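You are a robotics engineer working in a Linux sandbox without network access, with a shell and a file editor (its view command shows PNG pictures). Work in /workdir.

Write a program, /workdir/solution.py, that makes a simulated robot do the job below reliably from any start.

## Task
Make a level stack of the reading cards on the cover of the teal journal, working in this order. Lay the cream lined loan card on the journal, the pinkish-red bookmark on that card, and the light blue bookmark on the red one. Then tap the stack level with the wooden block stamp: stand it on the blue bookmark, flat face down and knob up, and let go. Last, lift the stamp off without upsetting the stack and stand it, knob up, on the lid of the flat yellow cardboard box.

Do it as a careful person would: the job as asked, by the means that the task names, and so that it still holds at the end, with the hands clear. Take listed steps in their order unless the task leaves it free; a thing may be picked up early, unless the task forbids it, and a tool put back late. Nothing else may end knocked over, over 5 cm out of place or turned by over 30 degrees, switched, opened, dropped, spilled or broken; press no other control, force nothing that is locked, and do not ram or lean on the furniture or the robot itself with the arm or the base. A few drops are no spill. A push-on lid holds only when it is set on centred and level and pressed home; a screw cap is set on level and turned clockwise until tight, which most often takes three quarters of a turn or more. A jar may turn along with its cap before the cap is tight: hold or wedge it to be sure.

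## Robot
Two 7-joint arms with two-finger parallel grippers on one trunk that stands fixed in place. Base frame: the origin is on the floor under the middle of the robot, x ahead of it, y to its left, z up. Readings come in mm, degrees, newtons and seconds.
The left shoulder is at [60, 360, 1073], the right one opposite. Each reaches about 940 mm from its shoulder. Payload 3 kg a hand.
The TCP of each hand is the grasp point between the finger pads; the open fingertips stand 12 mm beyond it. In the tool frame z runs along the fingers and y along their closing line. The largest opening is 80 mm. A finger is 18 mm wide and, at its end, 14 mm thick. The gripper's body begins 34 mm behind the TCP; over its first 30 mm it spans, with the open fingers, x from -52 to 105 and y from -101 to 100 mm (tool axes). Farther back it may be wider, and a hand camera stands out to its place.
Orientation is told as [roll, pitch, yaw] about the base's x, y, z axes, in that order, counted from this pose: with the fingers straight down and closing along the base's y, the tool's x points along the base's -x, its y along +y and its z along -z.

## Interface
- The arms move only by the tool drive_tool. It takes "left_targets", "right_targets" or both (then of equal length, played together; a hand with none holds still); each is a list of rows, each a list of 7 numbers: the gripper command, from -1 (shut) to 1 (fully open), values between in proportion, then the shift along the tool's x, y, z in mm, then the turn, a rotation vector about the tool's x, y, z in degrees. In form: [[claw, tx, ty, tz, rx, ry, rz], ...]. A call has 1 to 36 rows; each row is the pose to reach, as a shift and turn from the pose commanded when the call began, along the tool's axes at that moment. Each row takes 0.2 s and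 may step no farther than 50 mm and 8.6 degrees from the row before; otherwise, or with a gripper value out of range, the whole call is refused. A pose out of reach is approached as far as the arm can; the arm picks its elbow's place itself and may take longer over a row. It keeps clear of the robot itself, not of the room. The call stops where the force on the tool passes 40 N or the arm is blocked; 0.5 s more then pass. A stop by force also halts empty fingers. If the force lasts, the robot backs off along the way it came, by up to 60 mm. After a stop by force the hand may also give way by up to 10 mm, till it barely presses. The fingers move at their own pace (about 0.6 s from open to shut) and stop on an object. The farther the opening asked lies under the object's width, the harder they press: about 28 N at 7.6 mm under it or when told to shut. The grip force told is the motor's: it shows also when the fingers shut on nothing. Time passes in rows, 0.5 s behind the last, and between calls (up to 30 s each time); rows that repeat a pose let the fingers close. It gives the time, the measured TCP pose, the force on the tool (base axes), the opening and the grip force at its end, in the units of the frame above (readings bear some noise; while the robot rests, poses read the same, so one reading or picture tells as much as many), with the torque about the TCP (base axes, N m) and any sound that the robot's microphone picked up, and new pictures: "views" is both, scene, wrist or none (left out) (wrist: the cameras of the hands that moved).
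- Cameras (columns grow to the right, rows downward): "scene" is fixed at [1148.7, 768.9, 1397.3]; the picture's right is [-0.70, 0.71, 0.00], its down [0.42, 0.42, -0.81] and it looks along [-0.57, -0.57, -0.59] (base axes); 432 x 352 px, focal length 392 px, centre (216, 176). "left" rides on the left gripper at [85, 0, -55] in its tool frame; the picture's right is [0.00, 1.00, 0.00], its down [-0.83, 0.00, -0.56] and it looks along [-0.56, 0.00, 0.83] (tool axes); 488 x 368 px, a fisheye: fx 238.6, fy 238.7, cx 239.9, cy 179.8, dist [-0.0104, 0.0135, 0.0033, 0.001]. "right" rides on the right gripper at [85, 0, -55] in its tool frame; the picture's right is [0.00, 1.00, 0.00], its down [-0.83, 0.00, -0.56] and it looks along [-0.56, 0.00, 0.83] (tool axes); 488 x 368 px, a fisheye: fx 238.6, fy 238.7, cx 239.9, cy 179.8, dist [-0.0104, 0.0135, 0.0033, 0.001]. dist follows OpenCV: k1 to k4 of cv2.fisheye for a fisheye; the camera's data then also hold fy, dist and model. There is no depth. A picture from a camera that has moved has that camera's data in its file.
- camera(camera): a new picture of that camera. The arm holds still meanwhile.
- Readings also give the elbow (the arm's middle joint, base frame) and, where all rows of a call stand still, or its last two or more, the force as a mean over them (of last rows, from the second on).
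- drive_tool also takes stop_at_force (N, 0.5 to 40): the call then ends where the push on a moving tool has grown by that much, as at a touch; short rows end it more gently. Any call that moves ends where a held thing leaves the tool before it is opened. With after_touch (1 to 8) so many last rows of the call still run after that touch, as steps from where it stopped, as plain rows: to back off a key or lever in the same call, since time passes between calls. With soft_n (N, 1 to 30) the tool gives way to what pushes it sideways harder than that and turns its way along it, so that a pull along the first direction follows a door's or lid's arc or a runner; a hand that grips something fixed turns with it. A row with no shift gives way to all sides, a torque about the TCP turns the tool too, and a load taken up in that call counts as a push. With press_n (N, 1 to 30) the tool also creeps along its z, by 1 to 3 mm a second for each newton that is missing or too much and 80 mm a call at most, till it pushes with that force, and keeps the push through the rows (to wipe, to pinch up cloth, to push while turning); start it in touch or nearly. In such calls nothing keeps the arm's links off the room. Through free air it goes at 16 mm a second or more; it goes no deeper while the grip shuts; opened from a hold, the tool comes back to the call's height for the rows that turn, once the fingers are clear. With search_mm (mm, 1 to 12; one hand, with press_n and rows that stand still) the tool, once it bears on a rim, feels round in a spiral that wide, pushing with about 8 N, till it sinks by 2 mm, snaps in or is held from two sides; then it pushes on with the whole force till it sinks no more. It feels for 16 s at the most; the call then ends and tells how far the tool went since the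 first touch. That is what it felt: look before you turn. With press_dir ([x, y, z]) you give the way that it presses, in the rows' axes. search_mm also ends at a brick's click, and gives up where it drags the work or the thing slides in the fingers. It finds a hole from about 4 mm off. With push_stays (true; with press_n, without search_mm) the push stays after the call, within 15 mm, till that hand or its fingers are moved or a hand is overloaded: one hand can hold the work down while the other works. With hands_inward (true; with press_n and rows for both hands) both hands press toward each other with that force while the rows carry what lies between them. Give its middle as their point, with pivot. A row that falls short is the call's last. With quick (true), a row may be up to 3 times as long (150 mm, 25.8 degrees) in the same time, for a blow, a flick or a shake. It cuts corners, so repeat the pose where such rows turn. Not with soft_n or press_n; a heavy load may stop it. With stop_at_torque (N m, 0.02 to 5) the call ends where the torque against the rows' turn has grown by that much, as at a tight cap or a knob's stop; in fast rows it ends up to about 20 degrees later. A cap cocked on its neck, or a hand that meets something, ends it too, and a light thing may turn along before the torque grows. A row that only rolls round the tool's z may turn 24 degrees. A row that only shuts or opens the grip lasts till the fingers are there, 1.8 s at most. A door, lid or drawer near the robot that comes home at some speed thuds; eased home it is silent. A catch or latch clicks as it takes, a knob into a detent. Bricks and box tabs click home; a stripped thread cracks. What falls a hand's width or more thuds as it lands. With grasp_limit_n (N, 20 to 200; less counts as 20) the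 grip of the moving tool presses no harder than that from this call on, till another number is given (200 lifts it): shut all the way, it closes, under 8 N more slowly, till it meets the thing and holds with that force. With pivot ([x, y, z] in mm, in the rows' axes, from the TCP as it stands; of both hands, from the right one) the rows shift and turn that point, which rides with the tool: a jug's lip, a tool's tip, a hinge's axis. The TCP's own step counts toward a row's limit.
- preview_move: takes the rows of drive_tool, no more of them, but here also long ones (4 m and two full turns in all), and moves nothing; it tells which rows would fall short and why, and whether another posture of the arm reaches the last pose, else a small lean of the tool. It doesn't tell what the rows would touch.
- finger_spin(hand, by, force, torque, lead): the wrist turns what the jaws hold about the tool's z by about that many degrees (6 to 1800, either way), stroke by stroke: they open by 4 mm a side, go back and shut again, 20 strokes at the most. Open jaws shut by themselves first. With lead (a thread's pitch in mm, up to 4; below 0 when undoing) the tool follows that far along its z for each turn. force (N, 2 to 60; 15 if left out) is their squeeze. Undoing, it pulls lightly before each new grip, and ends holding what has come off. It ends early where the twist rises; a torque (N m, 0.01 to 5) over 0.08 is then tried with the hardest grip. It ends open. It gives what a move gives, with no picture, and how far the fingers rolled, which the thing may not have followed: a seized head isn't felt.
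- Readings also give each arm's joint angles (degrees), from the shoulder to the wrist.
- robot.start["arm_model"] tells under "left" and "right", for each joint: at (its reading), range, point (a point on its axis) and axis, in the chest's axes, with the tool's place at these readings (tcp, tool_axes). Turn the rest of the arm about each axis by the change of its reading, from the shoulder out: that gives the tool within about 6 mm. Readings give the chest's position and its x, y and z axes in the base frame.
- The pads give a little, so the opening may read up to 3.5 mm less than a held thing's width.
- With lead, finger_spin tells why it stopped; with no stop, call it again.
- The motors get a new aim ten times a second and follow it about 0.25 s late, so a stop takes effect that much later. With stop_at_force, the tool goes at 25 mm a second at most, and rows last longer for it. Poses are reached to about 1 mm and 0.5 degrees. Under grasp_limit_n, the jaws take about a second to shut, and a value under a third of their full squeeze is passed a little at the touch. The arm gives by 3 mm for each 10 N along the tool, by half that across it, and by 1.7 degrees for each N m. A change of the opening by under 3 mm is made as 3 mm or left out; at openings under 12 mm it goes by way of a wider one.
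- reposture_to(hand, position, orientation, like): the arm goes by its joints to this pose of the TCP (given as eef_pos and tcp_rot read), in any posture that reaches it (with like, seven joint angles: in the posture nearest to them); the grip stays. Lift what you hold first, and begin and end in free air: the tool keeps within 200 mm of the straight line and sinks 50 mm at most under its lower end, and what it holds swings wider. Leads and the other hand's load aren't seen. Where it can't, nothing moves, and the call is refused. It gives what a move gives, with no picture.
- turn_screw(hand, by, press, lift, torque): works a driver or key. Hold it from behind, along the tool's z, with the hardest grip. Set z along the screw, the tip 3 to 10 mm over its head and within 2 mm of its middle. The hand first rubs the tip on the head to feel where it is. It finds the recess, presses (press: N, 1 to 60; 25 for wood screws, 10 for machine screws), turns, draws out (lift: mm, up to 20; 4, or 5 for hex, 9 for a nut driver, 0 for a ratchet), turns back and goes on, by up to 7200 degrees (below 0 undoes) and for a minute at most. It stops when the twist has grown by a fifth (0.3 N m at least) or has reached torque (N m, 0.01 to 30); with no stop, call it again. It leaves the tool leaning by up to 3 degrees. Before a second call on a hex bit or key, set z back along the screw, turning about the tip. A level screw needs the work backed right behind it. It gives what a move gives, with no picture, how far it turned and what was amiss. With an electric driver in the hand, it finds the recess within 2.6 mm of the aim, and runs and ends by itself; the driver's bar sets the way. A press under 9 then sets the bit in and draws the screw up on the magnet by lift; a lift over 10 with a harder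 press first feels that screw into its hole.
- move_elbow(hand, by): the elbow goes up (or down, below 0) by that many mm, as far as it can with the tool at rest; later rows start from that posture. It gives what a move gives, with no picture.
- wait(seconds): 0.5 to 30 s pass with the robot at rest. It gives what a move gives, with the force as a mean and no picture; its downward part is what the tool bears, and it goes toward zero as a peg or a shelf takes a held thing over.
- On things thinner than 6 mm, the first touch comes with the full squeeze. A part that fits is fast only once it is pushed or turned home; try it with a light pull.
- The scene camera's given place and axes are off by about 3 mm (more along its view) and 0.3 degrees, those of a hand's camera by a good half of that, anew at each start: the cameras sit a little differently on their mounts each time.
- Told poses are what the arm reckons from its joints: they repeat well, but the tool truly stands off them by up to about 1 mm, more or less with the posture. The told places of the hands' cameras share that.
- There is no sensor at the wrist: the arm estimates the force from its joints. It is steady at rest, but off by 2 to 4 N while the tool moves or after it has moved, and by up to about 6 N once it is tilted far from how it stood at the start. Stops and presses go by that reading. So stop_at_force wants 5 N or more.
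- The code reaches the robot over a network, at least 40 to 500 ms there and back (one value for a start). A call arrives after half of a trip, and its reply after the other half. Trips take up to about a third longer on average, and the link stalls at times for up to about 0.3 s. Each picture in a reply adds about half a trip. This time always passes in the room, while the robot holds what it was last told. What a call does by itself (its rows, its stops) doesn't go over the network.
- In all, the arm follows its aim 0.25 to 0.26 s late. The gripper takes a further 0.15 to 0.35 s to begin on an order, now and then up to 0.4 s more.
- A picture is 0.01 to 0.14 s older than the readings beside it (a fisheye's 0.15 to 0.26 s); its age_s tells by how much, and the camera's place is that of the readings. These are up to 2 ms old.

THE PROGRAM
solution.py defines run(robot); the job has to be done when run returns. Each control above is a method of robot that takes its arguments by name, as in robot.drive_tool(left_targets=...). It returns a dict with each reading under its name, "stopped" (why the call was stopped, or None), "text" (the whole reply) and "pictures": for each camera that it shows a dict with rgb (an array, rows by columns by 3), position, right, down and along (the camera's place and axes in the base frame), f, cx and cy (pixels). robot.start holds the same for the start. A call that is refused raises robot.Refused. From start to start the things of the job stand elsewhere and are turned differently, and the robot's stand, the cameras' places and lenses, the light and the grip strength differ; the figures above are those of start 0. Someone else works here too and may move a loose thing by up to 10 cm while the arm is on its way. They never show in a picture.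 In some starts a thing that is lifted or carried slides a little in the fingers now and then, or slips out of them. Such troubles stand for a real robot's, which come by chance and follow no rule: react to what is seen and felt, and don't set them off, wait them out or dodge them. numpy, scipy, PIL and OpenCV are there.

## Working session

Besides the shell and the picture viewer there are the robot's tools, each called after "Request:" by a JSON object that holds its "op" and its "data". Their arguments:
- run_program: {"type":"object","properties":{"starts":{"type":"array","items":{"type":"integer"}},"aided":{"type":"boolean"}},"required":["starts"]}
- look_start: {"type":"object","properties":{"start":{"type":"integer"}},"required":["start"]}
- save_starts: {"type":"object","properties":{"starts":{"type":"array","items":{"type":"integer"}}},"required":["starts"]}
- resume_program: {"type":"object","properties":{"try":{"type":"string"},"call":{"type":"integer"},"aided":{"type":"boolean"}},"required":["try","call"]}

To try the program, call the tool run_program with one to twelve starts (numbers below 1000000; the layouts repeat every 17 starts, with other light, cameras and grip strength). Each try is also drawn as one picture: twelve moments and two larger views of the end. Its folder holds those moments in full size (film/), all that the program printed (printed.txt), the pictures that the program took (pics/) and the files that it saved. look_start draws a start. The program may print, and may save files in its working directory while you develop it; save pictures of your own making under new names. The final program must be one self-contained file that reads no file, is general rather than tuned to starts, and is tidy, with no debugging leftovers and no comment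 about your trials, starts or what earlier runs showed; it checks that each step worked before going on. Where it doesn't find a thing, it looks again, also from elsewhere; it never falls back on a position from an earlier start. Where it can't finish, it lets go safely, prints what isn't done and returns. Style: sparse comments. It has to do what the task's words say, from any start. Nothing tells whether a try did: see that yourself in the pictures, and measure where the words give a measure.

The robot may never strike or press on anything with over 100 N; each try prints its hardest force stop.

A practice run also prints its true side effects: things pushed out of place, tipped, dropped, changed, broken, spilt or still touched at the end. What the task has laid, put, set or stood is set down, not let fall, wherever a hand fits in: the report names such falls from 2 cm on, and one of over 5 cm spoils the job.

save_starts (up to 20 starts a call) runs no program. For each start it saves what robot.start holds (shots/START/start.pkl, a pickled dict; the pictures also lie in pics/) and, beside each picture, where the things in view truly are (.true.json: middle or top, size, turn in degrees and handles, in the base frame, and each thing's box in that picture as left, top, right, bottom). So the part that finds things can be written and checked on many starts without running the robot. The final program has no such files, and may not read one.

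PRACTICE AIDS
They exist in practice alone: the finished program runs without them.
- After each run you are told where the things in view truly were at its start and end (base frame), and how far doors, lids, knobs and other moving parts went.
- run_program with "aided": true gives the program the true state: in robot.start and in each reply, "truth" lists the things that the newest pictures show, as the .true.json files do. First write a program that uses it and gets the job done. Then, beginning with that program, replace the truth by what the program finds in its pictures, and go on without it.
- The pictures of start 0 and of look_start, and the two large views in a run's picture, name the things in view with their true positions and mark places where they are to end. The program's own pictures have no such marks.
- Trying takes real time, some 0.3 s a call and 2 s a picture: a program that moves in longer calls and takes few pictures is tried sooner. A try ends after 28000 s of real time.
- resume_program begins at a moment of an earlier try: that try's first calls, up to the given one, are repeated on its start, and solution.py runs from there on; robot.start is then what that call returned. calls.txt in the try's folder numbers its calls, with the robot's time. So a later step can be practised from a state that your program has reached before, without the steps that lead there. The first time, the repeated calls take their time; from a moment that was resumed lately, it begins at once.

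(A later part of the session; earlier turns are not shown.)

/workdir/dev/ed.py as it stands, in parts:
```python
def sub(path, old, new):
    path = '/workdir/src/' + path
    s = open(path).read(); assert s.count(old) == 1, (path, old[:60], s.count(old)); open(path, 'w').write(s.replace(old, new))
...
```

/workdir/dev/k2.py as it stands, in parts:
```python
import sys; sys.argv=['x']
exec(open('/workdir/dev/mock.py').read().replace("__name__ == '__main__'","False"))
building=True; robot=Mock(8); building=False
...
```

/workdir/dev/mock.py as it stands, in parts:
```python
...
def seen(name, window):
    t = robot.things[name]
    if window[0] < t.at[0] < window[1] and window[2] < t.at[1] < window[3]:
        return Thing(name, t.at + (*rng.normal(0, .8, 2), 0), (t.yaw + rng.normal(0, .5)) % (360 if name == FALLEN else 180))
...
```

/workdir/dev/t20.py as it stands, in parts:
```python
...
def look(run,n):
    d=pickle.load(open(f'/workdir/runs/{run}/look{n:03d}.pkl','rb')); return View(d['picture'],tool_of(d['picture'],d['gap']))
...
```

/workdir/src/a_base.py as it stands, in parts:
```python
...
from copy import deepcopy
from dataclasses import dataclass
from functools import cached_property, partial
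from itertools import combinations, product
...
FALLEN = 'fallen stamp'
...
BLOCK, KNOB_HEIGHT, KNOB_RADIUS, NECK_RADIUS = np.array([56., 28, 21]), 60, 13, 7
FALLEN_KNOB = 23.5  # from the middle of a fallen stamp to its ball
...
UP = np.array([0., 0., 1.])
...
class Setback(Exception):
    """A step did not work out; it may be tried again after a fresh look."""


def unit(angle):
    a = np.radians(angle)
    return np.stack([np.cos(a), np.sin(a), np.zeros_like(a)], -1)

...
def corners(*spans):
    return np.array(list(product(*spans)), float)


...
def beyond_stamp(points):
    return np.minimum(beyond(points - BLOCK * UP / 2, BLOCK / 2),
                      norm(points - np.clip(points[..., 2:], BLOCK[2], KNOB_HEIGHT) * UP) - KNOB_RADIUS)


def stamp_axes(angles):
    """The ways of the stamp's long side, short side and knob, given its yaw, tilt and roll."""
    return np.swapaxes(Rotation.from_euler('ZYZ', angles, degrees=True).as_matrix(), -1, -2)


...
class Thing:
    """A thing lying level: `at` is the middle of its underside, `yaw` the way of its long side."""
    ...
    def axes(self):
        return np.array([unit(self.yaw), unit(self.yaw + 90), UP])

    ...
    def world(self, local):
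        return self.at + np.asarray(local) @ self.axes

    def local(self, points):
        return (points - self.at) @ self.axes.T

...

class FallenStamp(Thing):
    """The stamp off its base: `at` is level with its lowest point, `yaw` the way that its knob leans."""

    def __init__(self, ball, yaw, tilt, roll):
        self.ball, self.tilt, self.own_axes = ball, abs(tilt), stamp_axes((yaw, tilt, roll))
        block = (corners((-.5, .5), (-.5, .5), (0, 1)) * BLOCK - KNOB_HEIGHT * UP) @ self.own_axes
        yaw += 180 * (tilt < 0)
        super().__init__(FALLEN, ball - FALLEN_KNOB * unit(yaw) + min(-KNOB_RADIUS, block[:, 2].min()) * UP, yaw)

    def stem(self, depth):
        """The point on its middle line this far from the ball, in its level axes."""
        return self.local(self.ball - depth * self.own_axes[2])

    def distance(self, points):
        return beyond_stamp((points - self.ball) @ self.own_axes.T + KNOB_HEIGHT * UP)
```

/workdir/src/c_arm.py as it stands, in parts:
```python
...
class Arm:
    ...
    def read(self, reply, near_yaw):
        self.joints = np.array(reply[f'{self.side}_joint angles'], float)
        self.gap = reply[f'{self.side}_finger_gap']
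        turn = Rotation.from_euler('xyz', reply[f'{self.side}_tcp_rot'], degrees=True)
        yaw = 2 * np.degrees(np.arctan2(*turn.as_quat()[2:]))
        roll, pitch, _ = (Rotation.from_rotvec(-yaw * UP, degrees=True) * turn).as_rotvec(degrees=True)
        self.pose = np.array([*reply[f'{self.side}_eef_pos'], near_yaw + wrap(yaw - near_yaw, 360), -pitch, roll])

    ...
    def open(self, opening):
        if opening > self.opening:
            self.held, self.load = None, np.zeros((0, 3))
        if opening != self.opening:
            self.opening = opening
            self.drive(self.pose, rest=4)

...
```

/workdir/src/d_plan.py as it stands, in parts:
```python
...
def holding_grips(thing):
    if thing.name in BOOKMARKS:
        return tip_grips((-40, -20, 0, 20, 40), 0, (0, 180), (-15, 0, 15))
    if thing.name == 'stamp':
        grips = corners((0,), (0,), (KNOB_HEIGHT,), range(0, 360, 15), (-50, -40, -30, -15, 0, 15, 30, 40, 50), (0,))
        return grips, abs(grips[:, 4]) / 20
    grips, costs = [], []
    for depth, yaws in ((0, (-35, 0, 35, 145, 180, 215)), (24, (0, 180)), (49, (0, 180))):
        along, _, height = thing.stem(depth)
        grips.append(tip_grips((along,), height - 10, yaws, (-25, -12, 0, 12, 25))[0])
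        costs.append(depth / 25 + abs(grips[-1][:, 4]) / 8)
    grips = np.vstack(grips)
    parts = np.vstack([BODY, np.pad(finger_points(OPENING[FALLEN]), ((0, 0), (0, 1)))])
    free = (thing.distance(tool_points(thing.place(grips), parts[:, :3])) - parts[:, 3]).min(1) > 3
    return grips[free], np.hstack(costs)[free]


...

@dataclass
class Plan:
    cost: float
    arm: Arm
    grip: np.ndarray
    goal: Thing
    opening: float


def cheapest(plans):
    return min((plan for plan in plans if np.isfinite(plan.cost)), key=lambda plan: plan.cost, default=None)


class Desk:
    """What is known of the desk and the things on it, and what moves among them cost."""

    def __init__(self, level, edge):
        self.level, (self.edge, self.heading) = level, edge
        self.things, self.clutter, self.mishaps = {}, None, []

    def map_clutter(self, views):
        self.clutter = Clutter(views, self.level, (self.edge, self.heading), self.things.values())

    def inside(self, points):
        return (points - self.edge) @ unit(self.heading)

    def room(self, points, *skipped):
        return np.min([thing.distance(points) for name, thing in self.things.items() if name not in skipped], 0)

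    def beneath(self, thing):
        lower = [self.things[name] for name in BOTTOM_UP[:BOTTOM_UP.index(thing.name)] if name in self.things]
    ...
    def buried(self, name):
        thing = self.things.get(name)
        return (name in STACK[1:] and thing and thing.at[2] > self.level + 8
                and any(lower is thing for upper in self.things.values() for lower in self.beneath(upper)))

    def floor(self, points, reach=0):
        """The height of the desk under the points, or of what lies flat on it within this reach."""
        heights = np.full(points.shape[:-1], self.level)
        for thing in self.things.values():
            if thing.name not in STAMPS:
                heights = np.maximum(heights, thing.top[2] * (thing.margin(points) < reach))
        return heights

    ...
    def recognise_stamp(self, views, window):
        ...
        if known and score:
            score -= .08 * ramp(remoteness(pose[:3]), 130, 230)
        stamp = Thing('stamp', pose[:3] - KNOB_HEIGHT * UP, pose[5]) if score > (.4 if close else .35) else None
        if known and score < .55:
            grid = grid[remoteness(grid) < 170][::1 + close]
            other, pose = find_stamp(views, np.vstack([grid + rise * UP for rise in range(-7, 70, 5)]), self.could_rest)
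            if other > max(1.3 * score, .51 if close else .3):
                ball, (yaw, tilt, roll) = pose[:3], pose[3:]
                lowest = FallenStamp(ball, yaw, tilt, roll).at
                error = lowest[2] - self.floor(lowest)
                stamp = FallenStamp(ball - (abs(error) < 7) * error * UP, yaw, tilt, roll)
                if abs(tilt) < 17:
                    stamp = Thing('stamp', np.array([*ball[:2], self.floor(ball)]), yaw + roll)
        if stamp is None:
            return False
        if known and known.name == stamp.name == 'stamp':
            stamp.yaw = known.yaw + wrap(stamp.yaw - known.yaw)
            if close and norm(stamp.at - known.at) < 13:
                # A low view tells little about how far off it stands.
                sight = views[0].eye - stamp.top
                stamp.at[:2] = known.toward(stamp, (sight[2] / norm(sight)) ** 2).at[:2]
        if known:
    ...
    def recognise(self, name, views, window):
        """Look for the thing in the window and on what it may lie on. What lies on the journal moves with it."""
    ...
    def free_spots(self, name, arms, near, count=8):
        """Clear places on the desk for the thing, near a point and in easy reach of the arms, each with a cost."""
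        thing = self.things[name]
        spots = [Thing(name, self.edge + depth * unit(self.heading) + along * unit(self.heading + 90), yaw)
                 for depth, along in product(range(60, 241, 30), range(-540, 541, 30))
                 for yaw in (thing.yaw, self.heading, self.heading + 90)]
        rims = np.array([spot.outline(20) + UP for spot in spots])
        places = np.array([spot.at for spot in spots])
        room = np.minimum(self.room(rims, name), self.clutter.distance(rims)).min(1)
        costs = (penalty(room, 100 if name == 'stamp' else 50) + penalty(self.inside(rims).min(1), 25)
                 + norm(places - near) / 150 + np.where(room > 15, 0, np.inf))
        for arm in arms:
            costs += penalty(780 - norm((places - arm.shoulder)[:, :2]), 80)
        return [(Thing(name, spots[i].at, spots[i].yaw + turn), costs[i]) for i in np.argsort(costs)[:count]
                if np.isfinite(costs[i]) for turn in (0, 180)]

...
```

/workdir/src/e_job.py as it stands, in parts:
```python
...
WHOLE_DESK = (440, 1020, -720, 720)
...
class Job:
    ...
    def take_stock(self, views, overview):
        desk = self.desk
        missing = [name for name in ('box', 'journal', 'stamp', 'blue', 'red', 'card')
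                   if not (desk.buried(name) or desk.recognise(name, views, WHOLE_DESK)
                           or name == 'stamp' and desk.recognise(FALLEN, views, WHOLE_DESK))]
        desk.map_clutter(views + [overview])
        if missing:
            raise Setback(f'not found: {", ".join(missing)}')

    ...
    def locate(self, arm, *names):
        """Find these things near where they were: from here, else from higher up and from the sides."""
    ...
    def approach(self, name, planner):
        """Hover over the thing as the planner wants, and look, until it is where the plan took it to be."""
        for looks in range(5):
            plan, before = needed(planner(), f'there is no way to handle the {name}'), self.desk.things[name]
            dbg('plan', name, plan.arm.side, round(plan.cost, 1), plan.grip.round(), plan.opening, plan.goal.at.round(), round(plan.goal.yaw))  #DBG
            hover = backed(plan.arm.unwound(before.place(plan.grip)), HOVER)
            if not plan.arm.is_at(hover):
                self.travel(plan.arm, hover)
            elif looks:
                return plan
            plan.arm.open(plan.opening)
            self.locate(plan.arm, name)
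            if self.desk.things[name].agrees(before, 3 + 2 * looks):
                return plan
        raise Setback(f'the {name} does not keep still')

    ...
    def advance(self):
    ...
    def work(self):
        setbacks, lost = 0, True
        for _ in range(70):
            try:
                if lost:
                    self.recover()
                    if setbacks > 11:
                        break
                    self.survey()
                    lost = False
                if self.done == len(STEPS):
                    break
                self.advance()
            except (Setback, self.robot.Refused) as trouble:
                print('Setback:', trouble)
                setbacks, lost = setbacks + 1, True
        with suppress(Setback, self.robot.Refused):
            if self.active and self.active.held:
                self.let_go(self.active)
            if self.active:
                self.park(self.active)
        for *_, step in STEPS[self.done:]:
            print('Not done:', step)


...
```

```bash
cd /workdir && cat src/c_arm.py; cat dev/mock.py; cat dev/all.sh dev/build.sh dev/ed.py
```

```text
# ---------------------------------------------------------------- moving

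def frames(poses):
    """Tool axes of poses (x, y, z, yaw, pitch, roll): turned by yaw from straight down, then with the
    fingers swung forward by pitch and to the left by roll."""
    yaw, pitch, roll = np.reshape(poses, (-1, 6)).T[3:]
    spin = Rotation.from_rotvec(np.outer(yaw, UP), degrees=True)
    swing = Rotation.from_rotvec(np.column_stack([roll, -pitch, 0 * yaw]), degrees=True)
    return ((spin * swing).as_matrix() @ TOOL_DOWN).reshape(*np.shape(poses)[:-1], 3, 3)


def tool_points(poses, points):
    return poses[..., None, :3] + points @ np.swapaxes(frames(poses), -1, -2)


def shifted(poses, by):
    return poses + np.asarray(by) @ np.eye(3, 6)


def raised(poses, by):
    return shifted(poses, by * UP)


def backed(poses, by):
    return shifted(poses, -by * frames(poses)[..., 2])


def filled(keys, count):
    """Paths through key poses (..., key, 6), with `count` poses on each leg."""
    keys = np.asarray(keys)
    legs = np.linspace(keys[..., :-1, :], keys[..., 1:, :], count, endpoint=False, axis=-2)
    return np.concatenate([legs.reshape(*keys.shape[:-2], -1, 6), keys[..., -1:, :]], -2)


def penalty(room, enough, scale=BAD):
    """Zero with enough room, `scale` with none."""
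    return scale * np.maximum(1 - room / enough, 0) ** 2


class Arm:
    def __init__(self, robot, side):
        self.robot, self.side = robot, side
        self.mirror = 1 if side == 'left' else -1
        model = robot.start['arm_model'][side]
        chest, axes = np.array(robot.start['chest position']), np.array(robot.start['chest axes'])
        self.zero, (self.low, self.high) = np.array(model['at']), np.array(model['range']).T
        self.pivots, self.tcp = chest + np.array(model['point']) @ axes, chest + np.array(model['tcp']) @ axes
        self.axes = np.array(model['axis']) @ axes
        self.axes /= norm(self.axes)[:, None]
        self.tool = Rotation.from_matrix((np.array(model['tool_axes']) @ axes).T).as_matrix()
        self.shoulder = self.pivots[0]
        self.home = np.array([420, 570 * self.mirror, 1060, 0, 0, 0.])
        self.opening, self.held, self.grip, self.load = WIDE, None, None, np.zeros((0, 3))
        self.read(robot.start, 0)

    def read(self, reply, near_yaw):
        self.joints = np.array(reply[f'{self.side}_joint angles'], float)
        self.gap = reply[f'{self.side}_finger_gap']
        turn = Rotation.from_euler('xyz', reply[f'{self.side}_tcp_rot'], degrees=True)
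        yaw = 2 * np.degrees(np.arctan2(*turn.as_quat()[2:]))
        roll, pitch, _ = (Rotation.from_rotvec(-yaw * UP, degrees=True) * turn).as_rotvec(degrees=True)
        self.pose = np.array([*reply[f'{self.side}_eef_pos'], near_yaw + wrap(yaw - near_yaw, 360), -pitch, roll])

    def forward(self, joints):
        angles = np.radians(joints - self.zero)[..., None, None]
        cross = np.cross(np.eye(3), self.axes[:, None])
        turns = np.eye(3) + np.sin(angles) * cross + (1 - np.cos(angles)) * (cross @ cross)
        turn, shift, pivots, axes = np.tile(np.eye(3), (len(joints), 1, 1)), 0, [], []
        for i in range(7):
            pivots.append(turn @ self.pivots[i] + shift)
            axes.append(turn @ self.axes[i])
            turn = turn @ turns[:, i]
            shift = pivots[-1] - turn @ self.pivots[i]
        return turn @ self.tcp + shift, turn @ self.tool, np.stack(pivots, 1), np.stack(axes, 1)

    def solve(self, poses, joints, rounds):
        """Joint angles for the poses by least motion from the given ones, the miss, and the joints' places."""
        wanted = frames(poses)
        joints = np.broadcast_to(joints, (len(poses), 7))
        for left in range(rounds, -1, -1):
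            tcp, frame, pivots, axes = self.forward(joints)
            error = np.hstack([(poses[:, :3] - tcp) / 300,
                               Rotation.from_matrix(wanted @ np.swapaxes(frame, 1, 2)).as_rotvec()])
            miss = 300 * norm(error)
            if not left or miss.max() < .3:
                return joints, miss, pivots
            effect = np.concatenate([np.cross(axes, tcp[:, None] - pivots) / 300, axes], 2)
            damped = np.swapaxes(effect, 1, 2) @ effect + 4e-4 * np.eye(6)
            step = np.degrees(effect @ np.linalg.solve(damped, error[..., None]))[..., 0]
            joints = np.clip(joints + step / np.maximum(1, abs(step).max(1, keepdims=True) / 20), self.low, self.high)

    def trace(self, paths, joints):
        """Follow paths (path, step, 6): the joint angles, how awkward they are, and the joints' places."""
        steps = []
        for poses in np.swapaxes(paths, 0, 1):
            steps.append(self.solve(poses, joints, 5 if steps else 25))
            joints = steps[-1][0]
        joints, miss, pivots = (np.stack(part, 1) for part in zip(*steps))
        strain = (penalty(np.minimum(joints - self.low, self.high - joints).min(-1), 20)
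                  + penalty(joints[..., 3] - 27, 35, 6) + penalty(abs(joints[..., 5]), 14, 4)
                  + 6 * ramp(abs(joints[..., 2]), 35, 85) ** 2 + 2 * BAD * ramp(miss, 1, 4) + miss / 5)
        return joints, strain, pivots

    def usual_joints(self, poses):
        heading = bearing(poses[..., :3] - self.shoulder)
        joints = np.zeros((*heading.shape, 7)) + (0, 25, 0, 110, 0, 45, 0)
        joints[..., 0], joints[..., 6] = -self.mirror * heading, self.mirror * (poses[..., 3] - heading)
        return joints

    def unwound(self, poses):
        """The poses with their yaw brought into the wrist's range."""
        middle = bearing(poses[..., :3] - self.shoulder) + self.mirror * (self.low[6] + self.high[6]) / 2
        poses = np.array(poses)
        poses[..., 3] = middle + wrap(poses[..., 3] - middle, 360)
        return poses

    def onward(self, poses):
        """The poses of a path, turned by whole turns so that it starts near the present yaw."""
        poses = np.array(poses)
        poses[..., 3] -= 360 * round((poses.flat[3] - self.pose[3]) / 360)
        return poses

    def is_at(self, pose, mm=15, degrees=8):
        return norm(self.pose[:3] - pose[:3]) < mm and norm(self.pose[3:] - pose[3:]) < degrees

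    def drive(self, *keys, step=30., turn=6., rest=0, **options):
        """Move through the key poses. False if the robot stopped on the way."""
        poses, pressing = [self.pose], 'press_n' in options
        for key in keys:
            change = key - poses[-1]
            count = int(max(norm(change[:3]) / step, norm(change[3:]) / turn)) + 1
            poses += list(np.linspace(poses[-1], key, count + 1)[1:])
        poses = np.array(poses[1:] + poses[-1:] * rest)
        for part in np.array_split(poses, -(-len(poses) // 22)):
            frame = frames(self.pose)
            if pressing:
                part[:, 2], options['press_dir'] = self.pose[2], (-UP @ frame).tolist()
            rows = np.column_stack([np.full(len(part), 2 * self.opening / WIDE - 1),
                                    (part[:, :3] - self.pose[:3]) @ frame,
                                    Rotation.from_matrix(frame.T @ frames(part)).as_rotvec(degrees=True)])
            yaw = (self.pose[3] + part[-1, 3]) / 2
            reply = self.robot.drive_tool(**{f'{self.side}_targets': rows.tolist()}, **options)
            self.read(reply, yaw)
            dbg_drive(self, part, options, reply)  #DBG
            if self.held and self.gap < HELD_GAP[self.held][0]:
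                name, self.held, self.load = self.held, None, np.zeros((0, 3))
                raise Setback(f'the {name} slipped from the fingers')
            if reply['stopped']:
                return False
            if not self.is_at(part[-1], 30 if pressing else 10, 6):
                raise Setback(f'the {self.side} arm fell short')
        return True

    def move(self, *keys, **options):
        if not self.drive(*keys, **options):
            raise Setback(f'the {self.side} arm met something')

    def creep(self, *keys, step=5., force=6, near=0.):
        """Move gently. A stop counts as a touch when it comes this near the end, or twice in one place."""
        for key in keys:
            while True:
                before = self.pose
                if self.drive(key, step=step, turn=3, stop_at_force=force):
                    break
                if norm(self.pose[:3] - key[:3]) < near or norm(self.pose - before) < 1.5:
                    return False
        return True

    def touch(self, pose, slack=6):
        """Go down until the tool bears on something. Gives the height of that over the pose, or None."""
        if (self.creep(raised(pose, slack))
                and self.creep(raised(pose, -slack), step=1.5, force=5, near=slack + 1.5)):
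            return None
        return self.pose[2] - pose[2]

    def open(self, opening):
        if opening > self.opening:
            self.held, self.load = None, np.zeros((0, 3))
        if opening != self.opening:
            self.opening = opening
            self.drive(self.pose, rest=4)

    def take(self, thing, grip=None):
        """Shut the fingers on the thing, which has to be between them."""
        self.open(0)
        least, most = HELD_GAP[thing.name]
        if not least <= self.gap <= most:
            raise Setback(f'the fingers missed the {thing.name}')
        self.held, self.grip = thing.name, grip
        height = BLOCK[2] if thing.name == 'stamp' else thing.size[2]
        outline = thing.outline(18)
        self.load = (np.vstack([outline, outline + height * UP]) - self.pose[:3]) @ frames(self.pose)

    def reposture(self, pose, joints):
        turn = Rotation.from_matrix(frames(pose) @ TOOL_DOWN).as_euler('xyz', degrees=True)
        reply = self.robot.reposture_to(hand=self.side, position=pose[:3].tolist(), orientation=turn.tolist(),
                                        like=np.clip(joints, self.low, self.high).tolist())
        self.read(reply, pose[3])
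        dbg(self.side, 'reposture', self.pose.round(1), self.joints.round(), 'like', joints.round(), reply['stopped'])  #DBG
        if reply['stopped']:
            raise Setback(f'the {self.side} arm met something')

    def relax(self, pose):
        """Take the usual posture at this pose in free air, unless the arm is near it already."""
        usual = self.solve(pose[None], self.usual_joints(pose), 30)[0][0]
        if abs(self.joints - usual).max() > 25:
            self.reposture(pose, usual)

    def look(self):
        picture = self.robot.camera(camera=self.side)['pictures'][self.side]
        dbg_picture(self, picture)  #DBG
        return self.view(picture, tool_points(self.pose, self.load) if self.held else None)

    def view(self, picture, load=None):
        return View(picture, (self.pose[:3], frames(self.pose), self.gap), load)
"""Kinematic stand-in for the robot: python3 dev/mock.py LAYOUT... [-v] [-j seed]"""
import sys, pickle, glob, time, io, contextlib, traceback, os
sys.path.insert(0, '/workdir/dev')
from data import truth_of
MOCK = True
for f in sorted(glob.glob('/workdir/src/*.py')) + ['/workdir/dev/debug.py']: exec(compile(open(f).read(), f, 'exec'))
real_edge, RealClutter = find_edge, Clutter
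rng = np.random.default_rng(0)

def stored_views(n):
    fs = [f for f in glob.glob('/workdir/runs/*/views1.pkl') if int(f.split('start')[1].split('/')[0]) % 17 == n]
    def tool_of(p):
        y=p['right']; x=-0.8272*p['down']-0.5619*p['along']; z=np.cross(x,y); R=np.array([x,y,z]).T
        return p['position']-R@[85,0,-55],R,80
    if fs: pics = pickle.load(open(sorted(fs)[-1], 'rb'))
    elif n < 9:
        rs = pickle.load(open(f'/workdir/runs/006_start{17+n}/survey.pkl', 'rb'))
        pics = [r['pictures'][c] for r in rs for c in ('left', 'right')] + [rs[0]['pictures']['scene']]
    else:
        s = pickle.load(open(f'/workdir/shots/{n}/start.pkl', 'rb'))['pictures']; pics = [s['left'], s['right']] * 2 + [s['scene']]
    return [View(p, tool_of(p)) for p in pics[:-1]] + [View(pics[-1])]

class Mock:
    class Refused(Exception): pass
    def __init__(s, n, jitter=None):
        s.start = pickle.load(open(f'/workdir/shots/{n}/start.pkl', 'rb'))
        s.things = {k: Thing(k, np.array([*v[0], 760.]), float(v[1])) for k, v in truth_of(n).items()}
        s.views = stored_views(n); s.edge = real_edge(s.views[:-1], 760.)
        s.clutter = RealClutter(s.views, 760., s.edge, s.things.values())
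        s.clock, s.held, s.pics, s.worst = 0, None, 0, 99
        if jitter is not None:
            r = np.random.default_rng(jitter + 100 * n)
            for t in s.things.values():
                for _ in range(200):
                    new = Thing(t.name, t.at + r.uniform(0, 100) * unit(r.uniform(0, 360)), r.uniform(0, 180))
                    rim = new.outline(8) + UP
                    if min(o.distance(rim).min() for o in s.things.values() if o is not t) > 8 and s.clutter.distance(rim).min() > 5 and ((rim - s.edge[0]) @ unit(s.edge[1])).min() > 0:
                        t.at, t.yaw = new.at, new.yaw; break
        s.arms = {k: Arm(s, k) for k in ('left', 'right')}
    def reply(s, stopped=None):
        r = {'stopped': stopped, 'clock': s.clock}
        for k, a in s.arms.items():
            r.update({k + '_eef_pos': a.pose[:3].tolist(), k + '_tcp_rot': Rotation.from_matrix(frames(a.pose) @ TOOL_DOWN).as_euler('xyz', degrees=True).tolist(),
                      k + '_joint angles': a.joints.tolist(), k + '_finger_gap': a.gap, k + '_ft_force': [0, 0, 0]})
        return r
    def floor(s, p, skip):
        return max([760.] + [t.top[2] for t in s.things.values() if t.name not in skip and t.name not in STAMPS and t.margin(p) < 0])
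    def drive_tool(s, stop_at_force=None, press_n=None, press_dir=None, **kw):
        (key, rows), = kw.items(); a = s.arms[key.split('_')[0]]; rows = np.array(rows)
        d = np.diff(np.vstack([np.zeros(7), rows]), axis=0)
        if len(rows) > 36 or norm(d[:, 1:4]).max() > 50 or norm(d[:, 4:]).max() > 8.6 or abs(rows[:, 0]).max() > 1: raise s.Refused('rows')
        F, p0, stopped = frames(a.pose), a.pose.copy(), None
        for row in rows:
            R = F @ Rotation.from_rotvec(row[4:], degrees=True).as_matrix(); old = a.pose
            a.read({a.side + '_joint angles': a.joints, a.side + '_finger_gap': a.gap, a.side + '_eef_pos': p0[:3] + F @ row[1:4], a.side + '_tcp_rot': Rotation.from_matrix(R @ TOOL_DOWN).as_euler('xyz', degrees=True)}, a.pose[3])
            q, miss, _ = a.solve(a.pose[None], a.joints, 12); a.joints = q[0]; s.clock += .2
            s.worst = min(s.worst, np.minimum(q - a.low, a.high - q).min())
            if miss[0] > 8: a.pose = old; stopped = 'out of reach'; break
            if s.held and s.held[0] is a:
                t = s.things[s.held[1]]; t.at = tool_points(a.pose, s.held[2][None])[0]; t.yaw = a.pose[3] + s.held[3]
                if t.name == FALLEN and a.pose[4] > 40:
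                    del s.things[FALLEN]; t = s.things['stamp'] = Thing('stamp', backed(a.pose, -4)[:3] - 60 * UP, a.pose[3] + 90)
                    s.held = a, 'stamp', (t.at - a.pose[:3]) @ frames(a.pose), 90; print('[0 0s] plan UP right 0'); print('stop_at_force')
                if SLIP and not stop_at_force and norm(a.pose[:2] - old[:2]) > 8 and rng.random() < SLIP * (3 if t.name == 'stamp' else 1):
                    s.held = None; a.gap = 0; stopped = 'left the tool'
                    if t.name == 'stamp':
                        del s.things['stamp']
                        for _ in range(500):
                            new = Thing(FALLEN, (t.at + rng.uniform(0, 90) * unit(rng.uniform(0, 360))) * (1, 1, 0) + 760 * UP, rng.uniform(0, 360)); o = new.outline(8) + UP
                            if min(x.distance(o).min() for x in s.things.values()) > 0 and s.clutter.distance(o).min() > 0 and ((o - s.edge[0]) @ unit(s.edge[1])).min() > 0: break
                        s.things[FALLEN] = new; print('fell', new)
                    else: t.at[2] = s.floor(t.at, [t.name])
                    break
            if stop_at_force and not press_n:
                if s.held and s.held[0] is a and s.held[1] != 'card': depth = s.floor(t.at, [t.name]) - t.at[2]
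                else: depth = max((s.floor(p, []) - p[2]) for p in tool_points(a.pose, finger_points(a.gap)) if (p - s.edge[0]) @ unit(s.edge[1]) > 0 or p[2] > 780) if abs(a.pose[5]) < 40 else -1
                if depth > 0:
                    a.pose = raised(a.pose, depth); stopped = 'touch'
                    if s.held: t.at = t.at + depth * UP
                    break
        if press_n:
            under = [t for t in s.things.values() if t.size[2] < 5 and t.margin(tool_points(p0, np.array([[0, 0, 12.]]))[0]) < 0]
            t = max(under, key=lambda t: t.at[2]); turn = (a.pose[3] - p0[3]) * (.85 if a.gap > 70 else 0)
            c0, c1 = (tool_points(p, np.array([[0, 0, 12.]]))[0] for p in (p0, a.pose))
            t.at = (c1 + Rotation.from_rotvec(turn * UP, degrees=True).apply(t.at - c0)) * (1, 1, 0) + t.at[2] * UP; t.yaw += turn
        want = (rows[-1, 0] + 1) * 40; s.clock += .7
        if s.held and s.held[0] is a:
            if want > 5:
                t = s.things[s.held[1]]
                if t.name == 'card': t.at = t.at - 6 * unit(a.pose[3] - np.sign(-a.pose[5]) * 90)
                t.at[2] = s.floor(t.at, [t.name]); s.held = None; a.gap = want
        else:
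            if want == 0 and a.gap > 0:
                near = [t for t in s.things.values() if t.name in HELD_GAP and t.distance(a.pose[:3]) < 13]
                if near:
                    t = max(near, key=lambda t: t.at[2]); s.held = a, t.name, (t.at - a.pose[:3]) @ frames(a.pose), t.yaw - a.pose[3]
                    want = {'card': .9, 'stamp': 24.4, FALLEN: 24.4}.get(t.name, 35)
            a.gap = want
        return s.reply(stopped)
    def reposture_to(s, hand, position, orientation, like):
        a = s.arms[hand]
        a.read({hand + '_joint angles': like, hand + '_finger_gap': a.gap, hand + '_eef_pos': position, hand + '_tcp_rot': orientation}, 0)
        q, miss, _ = a.solve(a.pose[None], a.joints, 30); a.joints = q[0]; s.clock += 4
        if miss[0] > 2: raise s.Refused('reposture')
        return s.reply()
    def camera(s, camera):
        s.pics += 1
        return {'pictures': s.start['pictures']}

def seen(name, window):
    t = robot.things[name]
    if window[0] < t.at[0] < window[1] and window[2] < t.at[1] < window[3]:
        return Thing(name, t.at + (*rng.normal(0, .8, 2), 0), (t.yaw + rng.normal(0, .5)) % (360 if name == FALLEN else 180))
class View(View):
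    def __init__(self, picture, tool=None, load=None):
        if building: super().__init__(picture, tool, load)
        self.picture = picture; self.eye = np.array(picture['position'])
    def without(self, p): return self
find_flat = lambda views, name, window, level, known=None: seen(name, window)
spine_side = lambda v, j: v
def find_stamp(views, balls, possible=None):
    name = FALLEN if possible else 'stamp'
    if name not in robot.things or not len(balls): return 0, np.zeros(0)
    t = seen(name, (-1e4, 1e4, -1e4, 1e4)); ball = t.world((FALLEN_KNOB, 0, 14) if possible else (0, 0, 60))
    if norm((balls - ball)[:, :2]).min() > 6: return 0, np.zeros(0)
    return .7, np.array([*ball, t.yaw, 90, 90] if possible else [*balls[norm(balls - ball).argmin()], 0, 0, t.yaw])
desk_level = lambda views: 763.
find_edge = lambda views, level: (robot.edge[0] * (1, 1, 0) + level * UP, robot.edge[1])
Clutter = lambda *a: robot.clutter
if __name__ == '__main__':
    args = sys.argv[1:]; jitter = None
    if '-j' in args: i = args.index('-j'); jitter = int(args[i + 1]); del args[i:i + 2]
    SLIP = 0
    if '-s' in args: i = args.index('-s'); SLIP = .015; rng = np.random.default_rng(int(args[i + 1])); del args[i:i + 2]
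    os.makedirs('/workdir/dev/mock', exist_ok=True)
    for n in [int(a) for a in args if a.isdigit()]:
        building = True; robot = Mock(n, jitter); building = False
        out, t0 = io.StringIO(), time.time(); _state.update(n=0, clock=0)
        with contextlib.redirect_stdout(out):
            try: run(robot)
            except Exception: print('CRASH', traceback.format_exc())
        text = out.getvalue(); open(f'/workdir/dev/mock/{n}.txt', 'w').write(text)
        plans = []
        for l in text.splitlines():
            w = l.replace('fallen stamp', 'fallen').split()
            if len(w) > 5 and w[2] == 'plan' and (not plans or plans[-1][:2] != w[3:5] or moved): plans.append(w[3:6]); moved = False
            if 'stop_at_force' in l: moved = True
        print(n, f'calls {_state["n"]} pics {robot.pics} sim {robot.clock:.0f}s cpu {time.time() - t0:.0f}s margin {robot.worst:.0f} |', ' '.join(f'{p[0][:2]}{p[1][0].upper()}{float(p[2]):.0f}' for p in plans),
              '|', [l.split('] ', 1)[1][:40] for l in text.splitlines() if '] lay' in l][-1:], *[l for l in text.splitlines() if l.startswith(('Setback', 'Not done')) and 'slipped' not in l][:3])
        if 'CRASH' in text: print(text[text.index('CRASH'):][-900:])
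#!/bin/bash
cd /workdir; export OMP_NUM_THREADS=1 OPENBLAS_NUM_THREADS=1
python3 dev/mock.py 0 1 2 3 4 5 6 7 8 "$@" > /tmp/a.txt 2>&1 &
python3 dev/mock.py 9 10 11 12 13 14 15 16 "$@" > /tmp/b.txt 2>&1; wait
cat /tmp/a.txt /tmp/b.txt | grep -v '\] edge' | cut -c1-260
#!/bin/bash
cd /workdir
if [ "$1" = final ]; then cat src/*.py | grep -v '#DBG$' > solution.py; else cat src/*.py dev/debug.py > solution.py; fi
python3 -m py_compile solution.py && wc -l solution.py; rm -rf __pycache__
def sub(path, old, new):
    path = '/workdir/src/' + path
    s = open(path).read(); assert s.count(old) == 1, (path, old[:60], s.count(old)); open(path, 'w').write(s.replace(old, new))
def between(path, start, end, new):
    path = '/workdir/src/' + path
    s = open(path).read(); assert s.count(start) == 1, (start, s.count(start)); i = s.index(start); j = s.index(end, i); open(path, 'w').write(s[:i] + new + s[j:])
```

```bash
cd /workdir && cat > /tmp/e1.py <<'EOF'
import sys; sys.path.insert(0, '/workdir/dev')
from ed import *
sub('a_base.py', 'from dataclasses import dataclass\n', 'from dataclasses import dataclass, replace\n')
sub('a_base.py', '''    """A step did not work out; it may be tried again after a fresh look."""
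''', '''    """A step did not work out; it may be tried again after a fresh look."""


class Surprise(Exception):
    """A close look showed that another step is due than the one begun."""
''')
s = open('/workdir/src/a_base.py').read()
i = s.index('\nclass FallenStamp(Thing):')
s = s[:i].rstrip('\n') + '''


@dataclass
class FallenStamp(Thing):
    """The stamp off its base: `at` is level with its lowest point, `yaw` the way that its knob leans."""
    tilt: float
    roll: float

    @classmethod
    def with_ball_at(cls, ball, yaw, tilt, roll):
        stamp = cls(FALLEN, np.zeros(3), yaw + 180 * (tilt < 0), abs(tilt), roll)
        return replace(stamp, at=ball - stamp.ball)

    @property
    def lean(self):
        return stamp_axes((0, self.tilt, self.roll))

    @property
    def ball(self):
        return self.world(self.stem(0))

    def stem(self, depth):
        """The point on its middle line this far from the ball, in its level axes."""
        block = (corners((-.5, .5), (-.5, .5), (0, 1)) * BLOCK - KNOB_HEIGHT * UP) @ self.lean
        return (FALLEN_KNOB, 0, max(KNOB_RADIUS, -block[:, 2].min())) - depth * self.lean[2]

    def distance(self, points):
        return beyond_stamp((self.local(points) - self.stem(0)) @ self.lean.T + KNOB_HEIGHT * UP)
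'''
open('/workdir/src/a_base.py', 'w').write(s)
sub('d_plan.py', '''    return grips[free], np.hstack(costs)[free]''', '''    return grips, np.where(free, np.hstack(costs), np.inf)''')
sub('d_plan.py', '''                lowest = FallenStamp(ball, yaw, tilt, roll).at
                error = lowest[2] - self.floor(lowest)
                stamp = FallenStamp(ball - (abs(error) < 7) * error * UP, yaw, tilt, roll)
                if abs(tilt) < 17:
                    stamp = Thing('stamp', np.array([*ball[:2], self.floor(ball)]), yaw + roll)
''', '''                stamp = FallenStamp.with_ball_at(ball, yaw, tilt, roll)
                if stamp.tilt < 17:
                    stamp = Thing('stamp', np.array([*ball[:2], self.floor(ball)]), yaw + roll)
                elif abs(stamp.at[2] - self.floor(stamp.at)) < 7:
                    stamp.at[2] = self.floor(stamp.at)
''')
sub('d_plan.py', '''        return [(Thing(name, spots[i].at, spots[i].yaw + turn), costs[i]) for i in np.argsort(costs)[:count]
                if np.isfinite(costs[i]) for turn in (0, 180)]''', '''        return [(replace(thing, at=spots[i].at, yaw=spots[i].yaw + turn), costs[i]) for i in np.argsort(costs)[:count]
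                if np.isfinite(costs[i]) for turn in (0, 180)]''')
sub('e_job.py', '''                   if not (desk.buried(name) or desk.recognise(name, views, WHOLE_DESK)
                           or name == 'stamp' and desk.recognise(FALLEN, views, WHOLE_DESK))]''', '''                   if not (desk.buried(name) or desk.recognise(name, views, WHOLE_DESK))]''')
sub('e_job.py', '''            self.locate(plan.arm, name)
            if self.desk.things[name].agrees''', '''            self.locate(plan.arm, name)
            if name not in self.desk.things:
                raise Surprise
            if self.desk.things[name].agrees''')
sub('e_job.py', '''                self.advance()
''', '''                with suppress(Surprise):
                    self.advance()
''')
s = open('/workdir/dev/mock.py').read()
s = s.replace("find_flat = lambda views, name, window, level, known=None: seen(name, window)", "find_flat = lambda views, name, window, level, known=None, roll=0: seen(name, window)")
open('/workdir/dev/mock.py', 'w').write(s)
EOF
python3 /tmp/e1.py; grep -n "own_axes\|FallenStamp(" src/*.py dev/*.py; export OMP_NUM_THREADS=1; timeout 200 python3 dev/mock.py 0 2>&1 | tail -12 | cut -c1-250
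```

```text
src/a_base.py:141:class FallenStamp(Thing):
[0 0s] edge 0.6908229317601591 (array([569.45626388,   0.91053465, 760.        ]), (5.5))
0 calls 146 pics 30 sim 253s cpu 16s margin 13 | caL1 caL1 reL2 blL9 stL19 stL6 | ['lay [0.] [674. 190. 777.] -47']
```

```bash
cd /workdir && dev/all.sh 2>&1 | head -25
```

```text
0 calls 146 pics 30 sim 253s cpu 18s margin 13 | caL1 caL1 reL2 blL9 stL19 stL6 | ['lay [0.] [674. 190. 777.] -47']
1 calls 149 pics 30 sim 275s cpu 19s margin 16 | caL1 caL1 reL2 blL2 stL4 stR15 | ['lay [0.] [599.  61. 777.] -66']
2 calls 138 pics 30 sim 230s cpu 17s margin 22 | caL1 caL1 reR2 blR2 stR3 stR4 | ['lay [2.2] [583.  38. 777.] -78']
3 calls 136 pics 28 sim 251s cpu 14s margin 18 | caL2 reL2 blL4 stL17 stR6 | ['lay [0.] [680. -44. 777.] -98']
4 calls 145 pics 30 sim 265s cpu 17s margin 20 | caL6 caL1 reL12 blL7 stL2 stR9 | ['lay [0.] [645. 171. 777.] -93']
5 calls 149 pics 30 sim 279s cpu 19s margin 6 | caL1 caL1 reL2 blL3 stL3 stR16 | ['lay [0.] [578. 189. 777.] -85']
6 calls 143 pics 30 sim 254s cpu 15s margin 17 | caL1 caL1 reL3 blL3 stL10 stR10 | ['lay [0.] [784.  88. 777.] 2']
7 calls 142 pics 30 sim 252s cpu 18s margin 17 | caL1 caL1 reL2 blL5 stL3 stR9 | ['lay [0.] [631. 192. 777.] -98']
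8 calls 145 pics 30 sim 265s cpu 15s margin 21 | caL1 caL1 reL2 blL7 stL2 stR9 | ['lay [0.2] [660. 181. 777.] 3']
9 calls 148 pics 30 sim 267s cpu 20s margin 22 | caL1 caL2 reL3 blR8 stL8 stR6 | ['lay [0.1] [691. -30. 777.] -116']
10 calls 147 pics 30 sim 263s cpu 15s margin 17 | caL1 caL1 reL2 blR9 stL8 stR8 | ['lay [0.] [616. 171. 777.] -121']
11 calls 141 pics 30 sim 258s cpu 16s margin 20 | caL1 caL1 reL2 blL3 stL1 stL7 | ['lay [0.4] [645. 249. 777.] 16']
12 calls 141 pics 30 sim 248s cpu 19s margin 16 | caL1 caL1 reR3 blR4 stL9 stL6 | ['lay [0.3] [696. 104. 777.] -18']
13 calls 169 pics 34 sim 308s cpu 28s margin 6 | caL1 caL3 caL1 caL3 reL2 blL8 stL1 stL4 | ['lay [0.] [617. 194. 777.] -82']
14 calls 146 pics 32 sim 242s cpu 16s margin 18 | caL3 caL1 caL0 reL7 blL15 stL3 stL4 | ['lay [3.] [652. 278. 777.] -104']
15 calls 155 pics 30 sim 312s cpu 18s margin 0 | caL1 caL0 reL2 blL8 stL2 stR20 | ['lay [0.4] [648. 194. 777.] 0']
16 calls 148 pics 32 sim 253s cpu 19s margin 17 | caL1 caL1 caL0 reL3 blL3 stL12 stL7 | ['lay [3.] [653. 242. 777.] -113']
```

```bash
cd /workdir && dev/all.sh -s 3 2>&1 | head -30
```

```text
0 calls 379 pics 93 sim 660s cpu 45s margin 12 | caL1 caL1 reL2 blL9 stL19 stL6 faL9 UPR0 stL5 faR7 UPR0 stR2 faL6 UPR0 stL5 faR17 faR3 UPR0 stR2 | ['lay [0.] [673. 191. 777.] -47']
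1 calls 220 pics 48 sim 390s cpu 30s margin 9 | caL1 caL1 reL2 blL2 stL4 faL25 faL3 UPR0 stL2 stR15 | ['lay [0.] [598.  63. 777.] -66']
2 calls 498 pics 156 sim 804s cpu 77s margin 22 | caL1 caL1 reR2 blR2 blR10 blR4 stL8 faR16 faR17 faL17 faR23 faR21 faL22 faR27 faR28 faL28 | ['lay [2.1] [583.  36. 777.] -78'] Setback: the blue was not felt to arrive Setback: the fingers met something beside 
3 calls 161 pics 39 sim 290s cpu 19s margin 13 | caL2 caR4 reR2 blR2 stL23 stR6 | ['lay [0.] [681. -45. 777.] -98']
4 calls 332 pics 81 sim 570s cpu 48s margin 6 | caL6 caL1 reL15 blL7 stL2 faL16 faL3 UPR0 stL2 faL14 faL2 UPR0 stL2 stR9 faR8 UPR0 stR2 | ['lay [0.] [644. 172. 777.] -93']
5 calls 274 pics 69 sim 483s cpu 29s margin 5 | caL1 caL1 reL2 blL3 stL3 faL8 UPR0 faL8 UPR0 faR9 UPR0 stR2 stR13 | ['lay [0.] [578. 189. 777.] -85']
6 calls 211 pics 48 sim 360s cpu 28s margin 17 | caL1 caL1 reL3 blL3 stL10 faL17 faL3 UPR0 stL2 stR10 | ['lay [0.] [784.  87. 777.] 2']
7 calls 313 pics 78 sim 512s cpu 39s margin 10 | caL1 caL1 reL2 blL6 blL11 blL13 stL2 faL30 faL24 faL10 faR8 UPR0 stR3 stR5 | ['lay [0.] [630. 194. 777.] -98']
8 calls 502 pics 132 sim 836s cpu 46s margin 17 | caL1 caL1 reL2 reR12 reL8 blL7 stL3 faL17 faL5 UPR0 faL10 UPR0 faR14 faR2 UPR0 stR4 stR4 faL8 UPR0 stR7 faR12 faR6 UPR0 stR2 | ['lay [0.2] [661. 179. 777.] 4']
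9 calls 431 pics 108 sim 744s cpu 49s margin 14 | caL1 caL2 reL3 blR8 stL8 stR6 faR11 faR3 UPR0 stR2 faR10 faR2 UPR0 faR6 UPR0 faR7 UPR0 stR2 faR15 faR4 UPR0 stR2 | ['lay [0.1] [690. -31. 777.] -116']
10 calls 282 pics 71 sim 462s cpu 28s margin 16 | caL1 caL1 caL3 reL2 blR9 blR10 stL8 stR8 faL15 faL2 UPR0 stR7 | ['lay [0.] [617. 170. 777.] -121']
11 calls 190 pics 43 sim 346s cpu 21s margin 17 | caL1 caL1 caL4 reL2 blL3 stL1 stL7 | ['lay [0.4] [644. 250. 777.] 17']
12 calls 263 pics 63 sim 443s cpu 31s margin 16 | caL1 caL1 reR3 blR4 stL9 stL6 faR12 faR5 UPR0 stR2 faR9 UPR0 stR2 | ['lay [0.3] [695. 103. 777.] -15']
13 calls 754 pics 172 sim 1500s cpu 103s margin 5 | caL1 caL2 reL2 blL8 blL9 stL1 faL30 faL2 UPR0 faR14 faR3 UPR0 stR3 stR4 faL6 UPR0 stL4 faL9 UPR0 stL4 faR13 faR3 UPR0 stR2 faR18 faL10 UPR0 faR14 faR3 UPR0 stR2 faL6 UPR0 stL4 | ['lay [0.] [616. 195. 777.] -8
14 calls 282 pics 67 sim 473s cpu 34s margin 8 | caL3 caL1 caL0 reL7 blL3 blL3 stL2 faL17 faL3 UPR0 stL2 stL4 faR8 UPR0 stR2 | ['lay [3.] [652. 278. 777.] -104']
15 calls 155 pics 30 sim 311s cpu 18s margin 4 | caL1 caL0 reL2 blL7 stL2 stR20 | ['lay [0.4] [647. 194. 777.] 0']
16 calls 362 pics 92 sim 606s cpu 42s margin 9 | caL1 caL2 caL0 reL3 blL3 blL8 stL10 faR29 faR25 faR4 UPR0 stR5 faL14 faL3 UPR0 stL2 stL7 | ['lay [3.] [652. 240. 777.] -114']
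```

```bash
cd /workdir && grep -l "Not done\|CRASH" dev/mock/*.txt; grep -c Setback dev/mock/*.txt | tr '\n' ' '; echo; grep "Setback\|plan \|fell\|DONE\|Not done" dev/mock/2.txt | cut -c1-170
```

```text
dev/mock/2.txt
dev/mock/0.txt:4 dev/mock/1.txt:1 dev/mock/10.txt:3 dev/mock/11.txt:1 dev/mock/12.txt:2 dev/mock/13.txt:9 dev/mock/14.txt:2 dev/mock/15.txt:0 dev/mock/16.txt:4 dev/mock/2.txt:12 dev/mock/3.txt:1 dev/mock/4.txt:3 dev/mock/5.txt:3 dev/mock/6.txt:1 dev/mock/7.txt:3 dev/mock/8.txt:7 dev/mock/9.txt:5 
[26 30s] plan card left 1.2 [  0.   0.  13. 270.   0.   0.] 80 [600. 290. 760.] 18
[37 48s] plan card left 0.6 [  0.   0.  13. 180.   0.   0.] 20 [535. 286. 760.] 14
[68 121s] DONE 1
[68 121s] plan red right 2.3 [ 0.  0. 12.  0.  0.  0.] 52 [582.  38. 778.] 101
[86 149s] DONE 2
[86 149s] plan blue right 2.5 [ 0.  0. 12.  0.  0.  0.] 52 [581.  36. 781.] 100
Setback: the blue slipped from the fingers
[122 203s] plan blue right 10.3 [-50.   0.  15. 270.   0.   0.] 20 [739. -88. 760.] 88
[136 236s] plan blue right 4.0 [ 0.  0. 12.  0.  0.  0.] 52 [580.  36. 781.] 99
Setback: the blue was not felt to arrive
[179 299s] DONE 3
[179 299s] plan stamp left 8.4 [  0.   0.  60. 345.   0.   0.] 60 [580.  34. 784.] 281
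fell Thing(name='fallen stamp', at=array([615.85860937,  -3.07544877, 760.        ]), yaw=340.5067451886461)
Setback: the stamp slipped from the fingers
[216 358s] plan fallen stamp right 16.0 [24.  0. 16.  0.  0.  0.] 42 [ 606. -117.  760.] 184
Setback: the fingers met something beside the stamp
[249 410s] plan fallen stamp right 17.0 [ 24.   0.  16. 180.   0.   0.] 42 [ 606. -117.  760.] 184
Setback: the fingers met something beside the stamp
[283 458s] plan fallen stamp left 16.6 [ 24.   0.  16. 180.   0.   0.] 42 [ 606. -117.  760.] 184
Setback: the fingers met something beside the stamp
[317 518s] plan fallen stamp right 22.6 [ 26.   0.  18.   0. -12.   0.] 42 [ 606. -117.  760.] 184
Setback: the fingers met something beside the stamp
[351 563s] plan fallen stamp right 20.9 [ 24.   0.  16. 180.   0.   0.] 42 [ 606. -117.  760.] 184
Setback: the fingers met something beside the stamp
[385 619s] plan fallen stamp left 21.8 [ 24.   0.  16. 180.   0.   0.] 42 [ 606. -117.  760.] 184
Setback: the fingers met something beside the stamp
[419 671s] plan fallen stamp right 27.3 [24.  0. 16.  0.  0.  0.] 42 [ 606. -117.  760.] 184
Setback: the fingers met something beside the stamp
[452 723s] plan fallen stamp right 27.5 [ 26.  -0.  18. 180.  12.   0.] 42 [ 606. -117.  760.] 184
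Setback: the fingers met something beside the stamp
[486 771s] plan fallen stamp left 27.9 [ 26.  -0.  18. 180.  12.   0.] 42 [ 606. -117.  760.] 184
Setback: the fingers met something beside the stamp
Not done: tap the stack with the stamp
Not done: stand the stamp on the box
```

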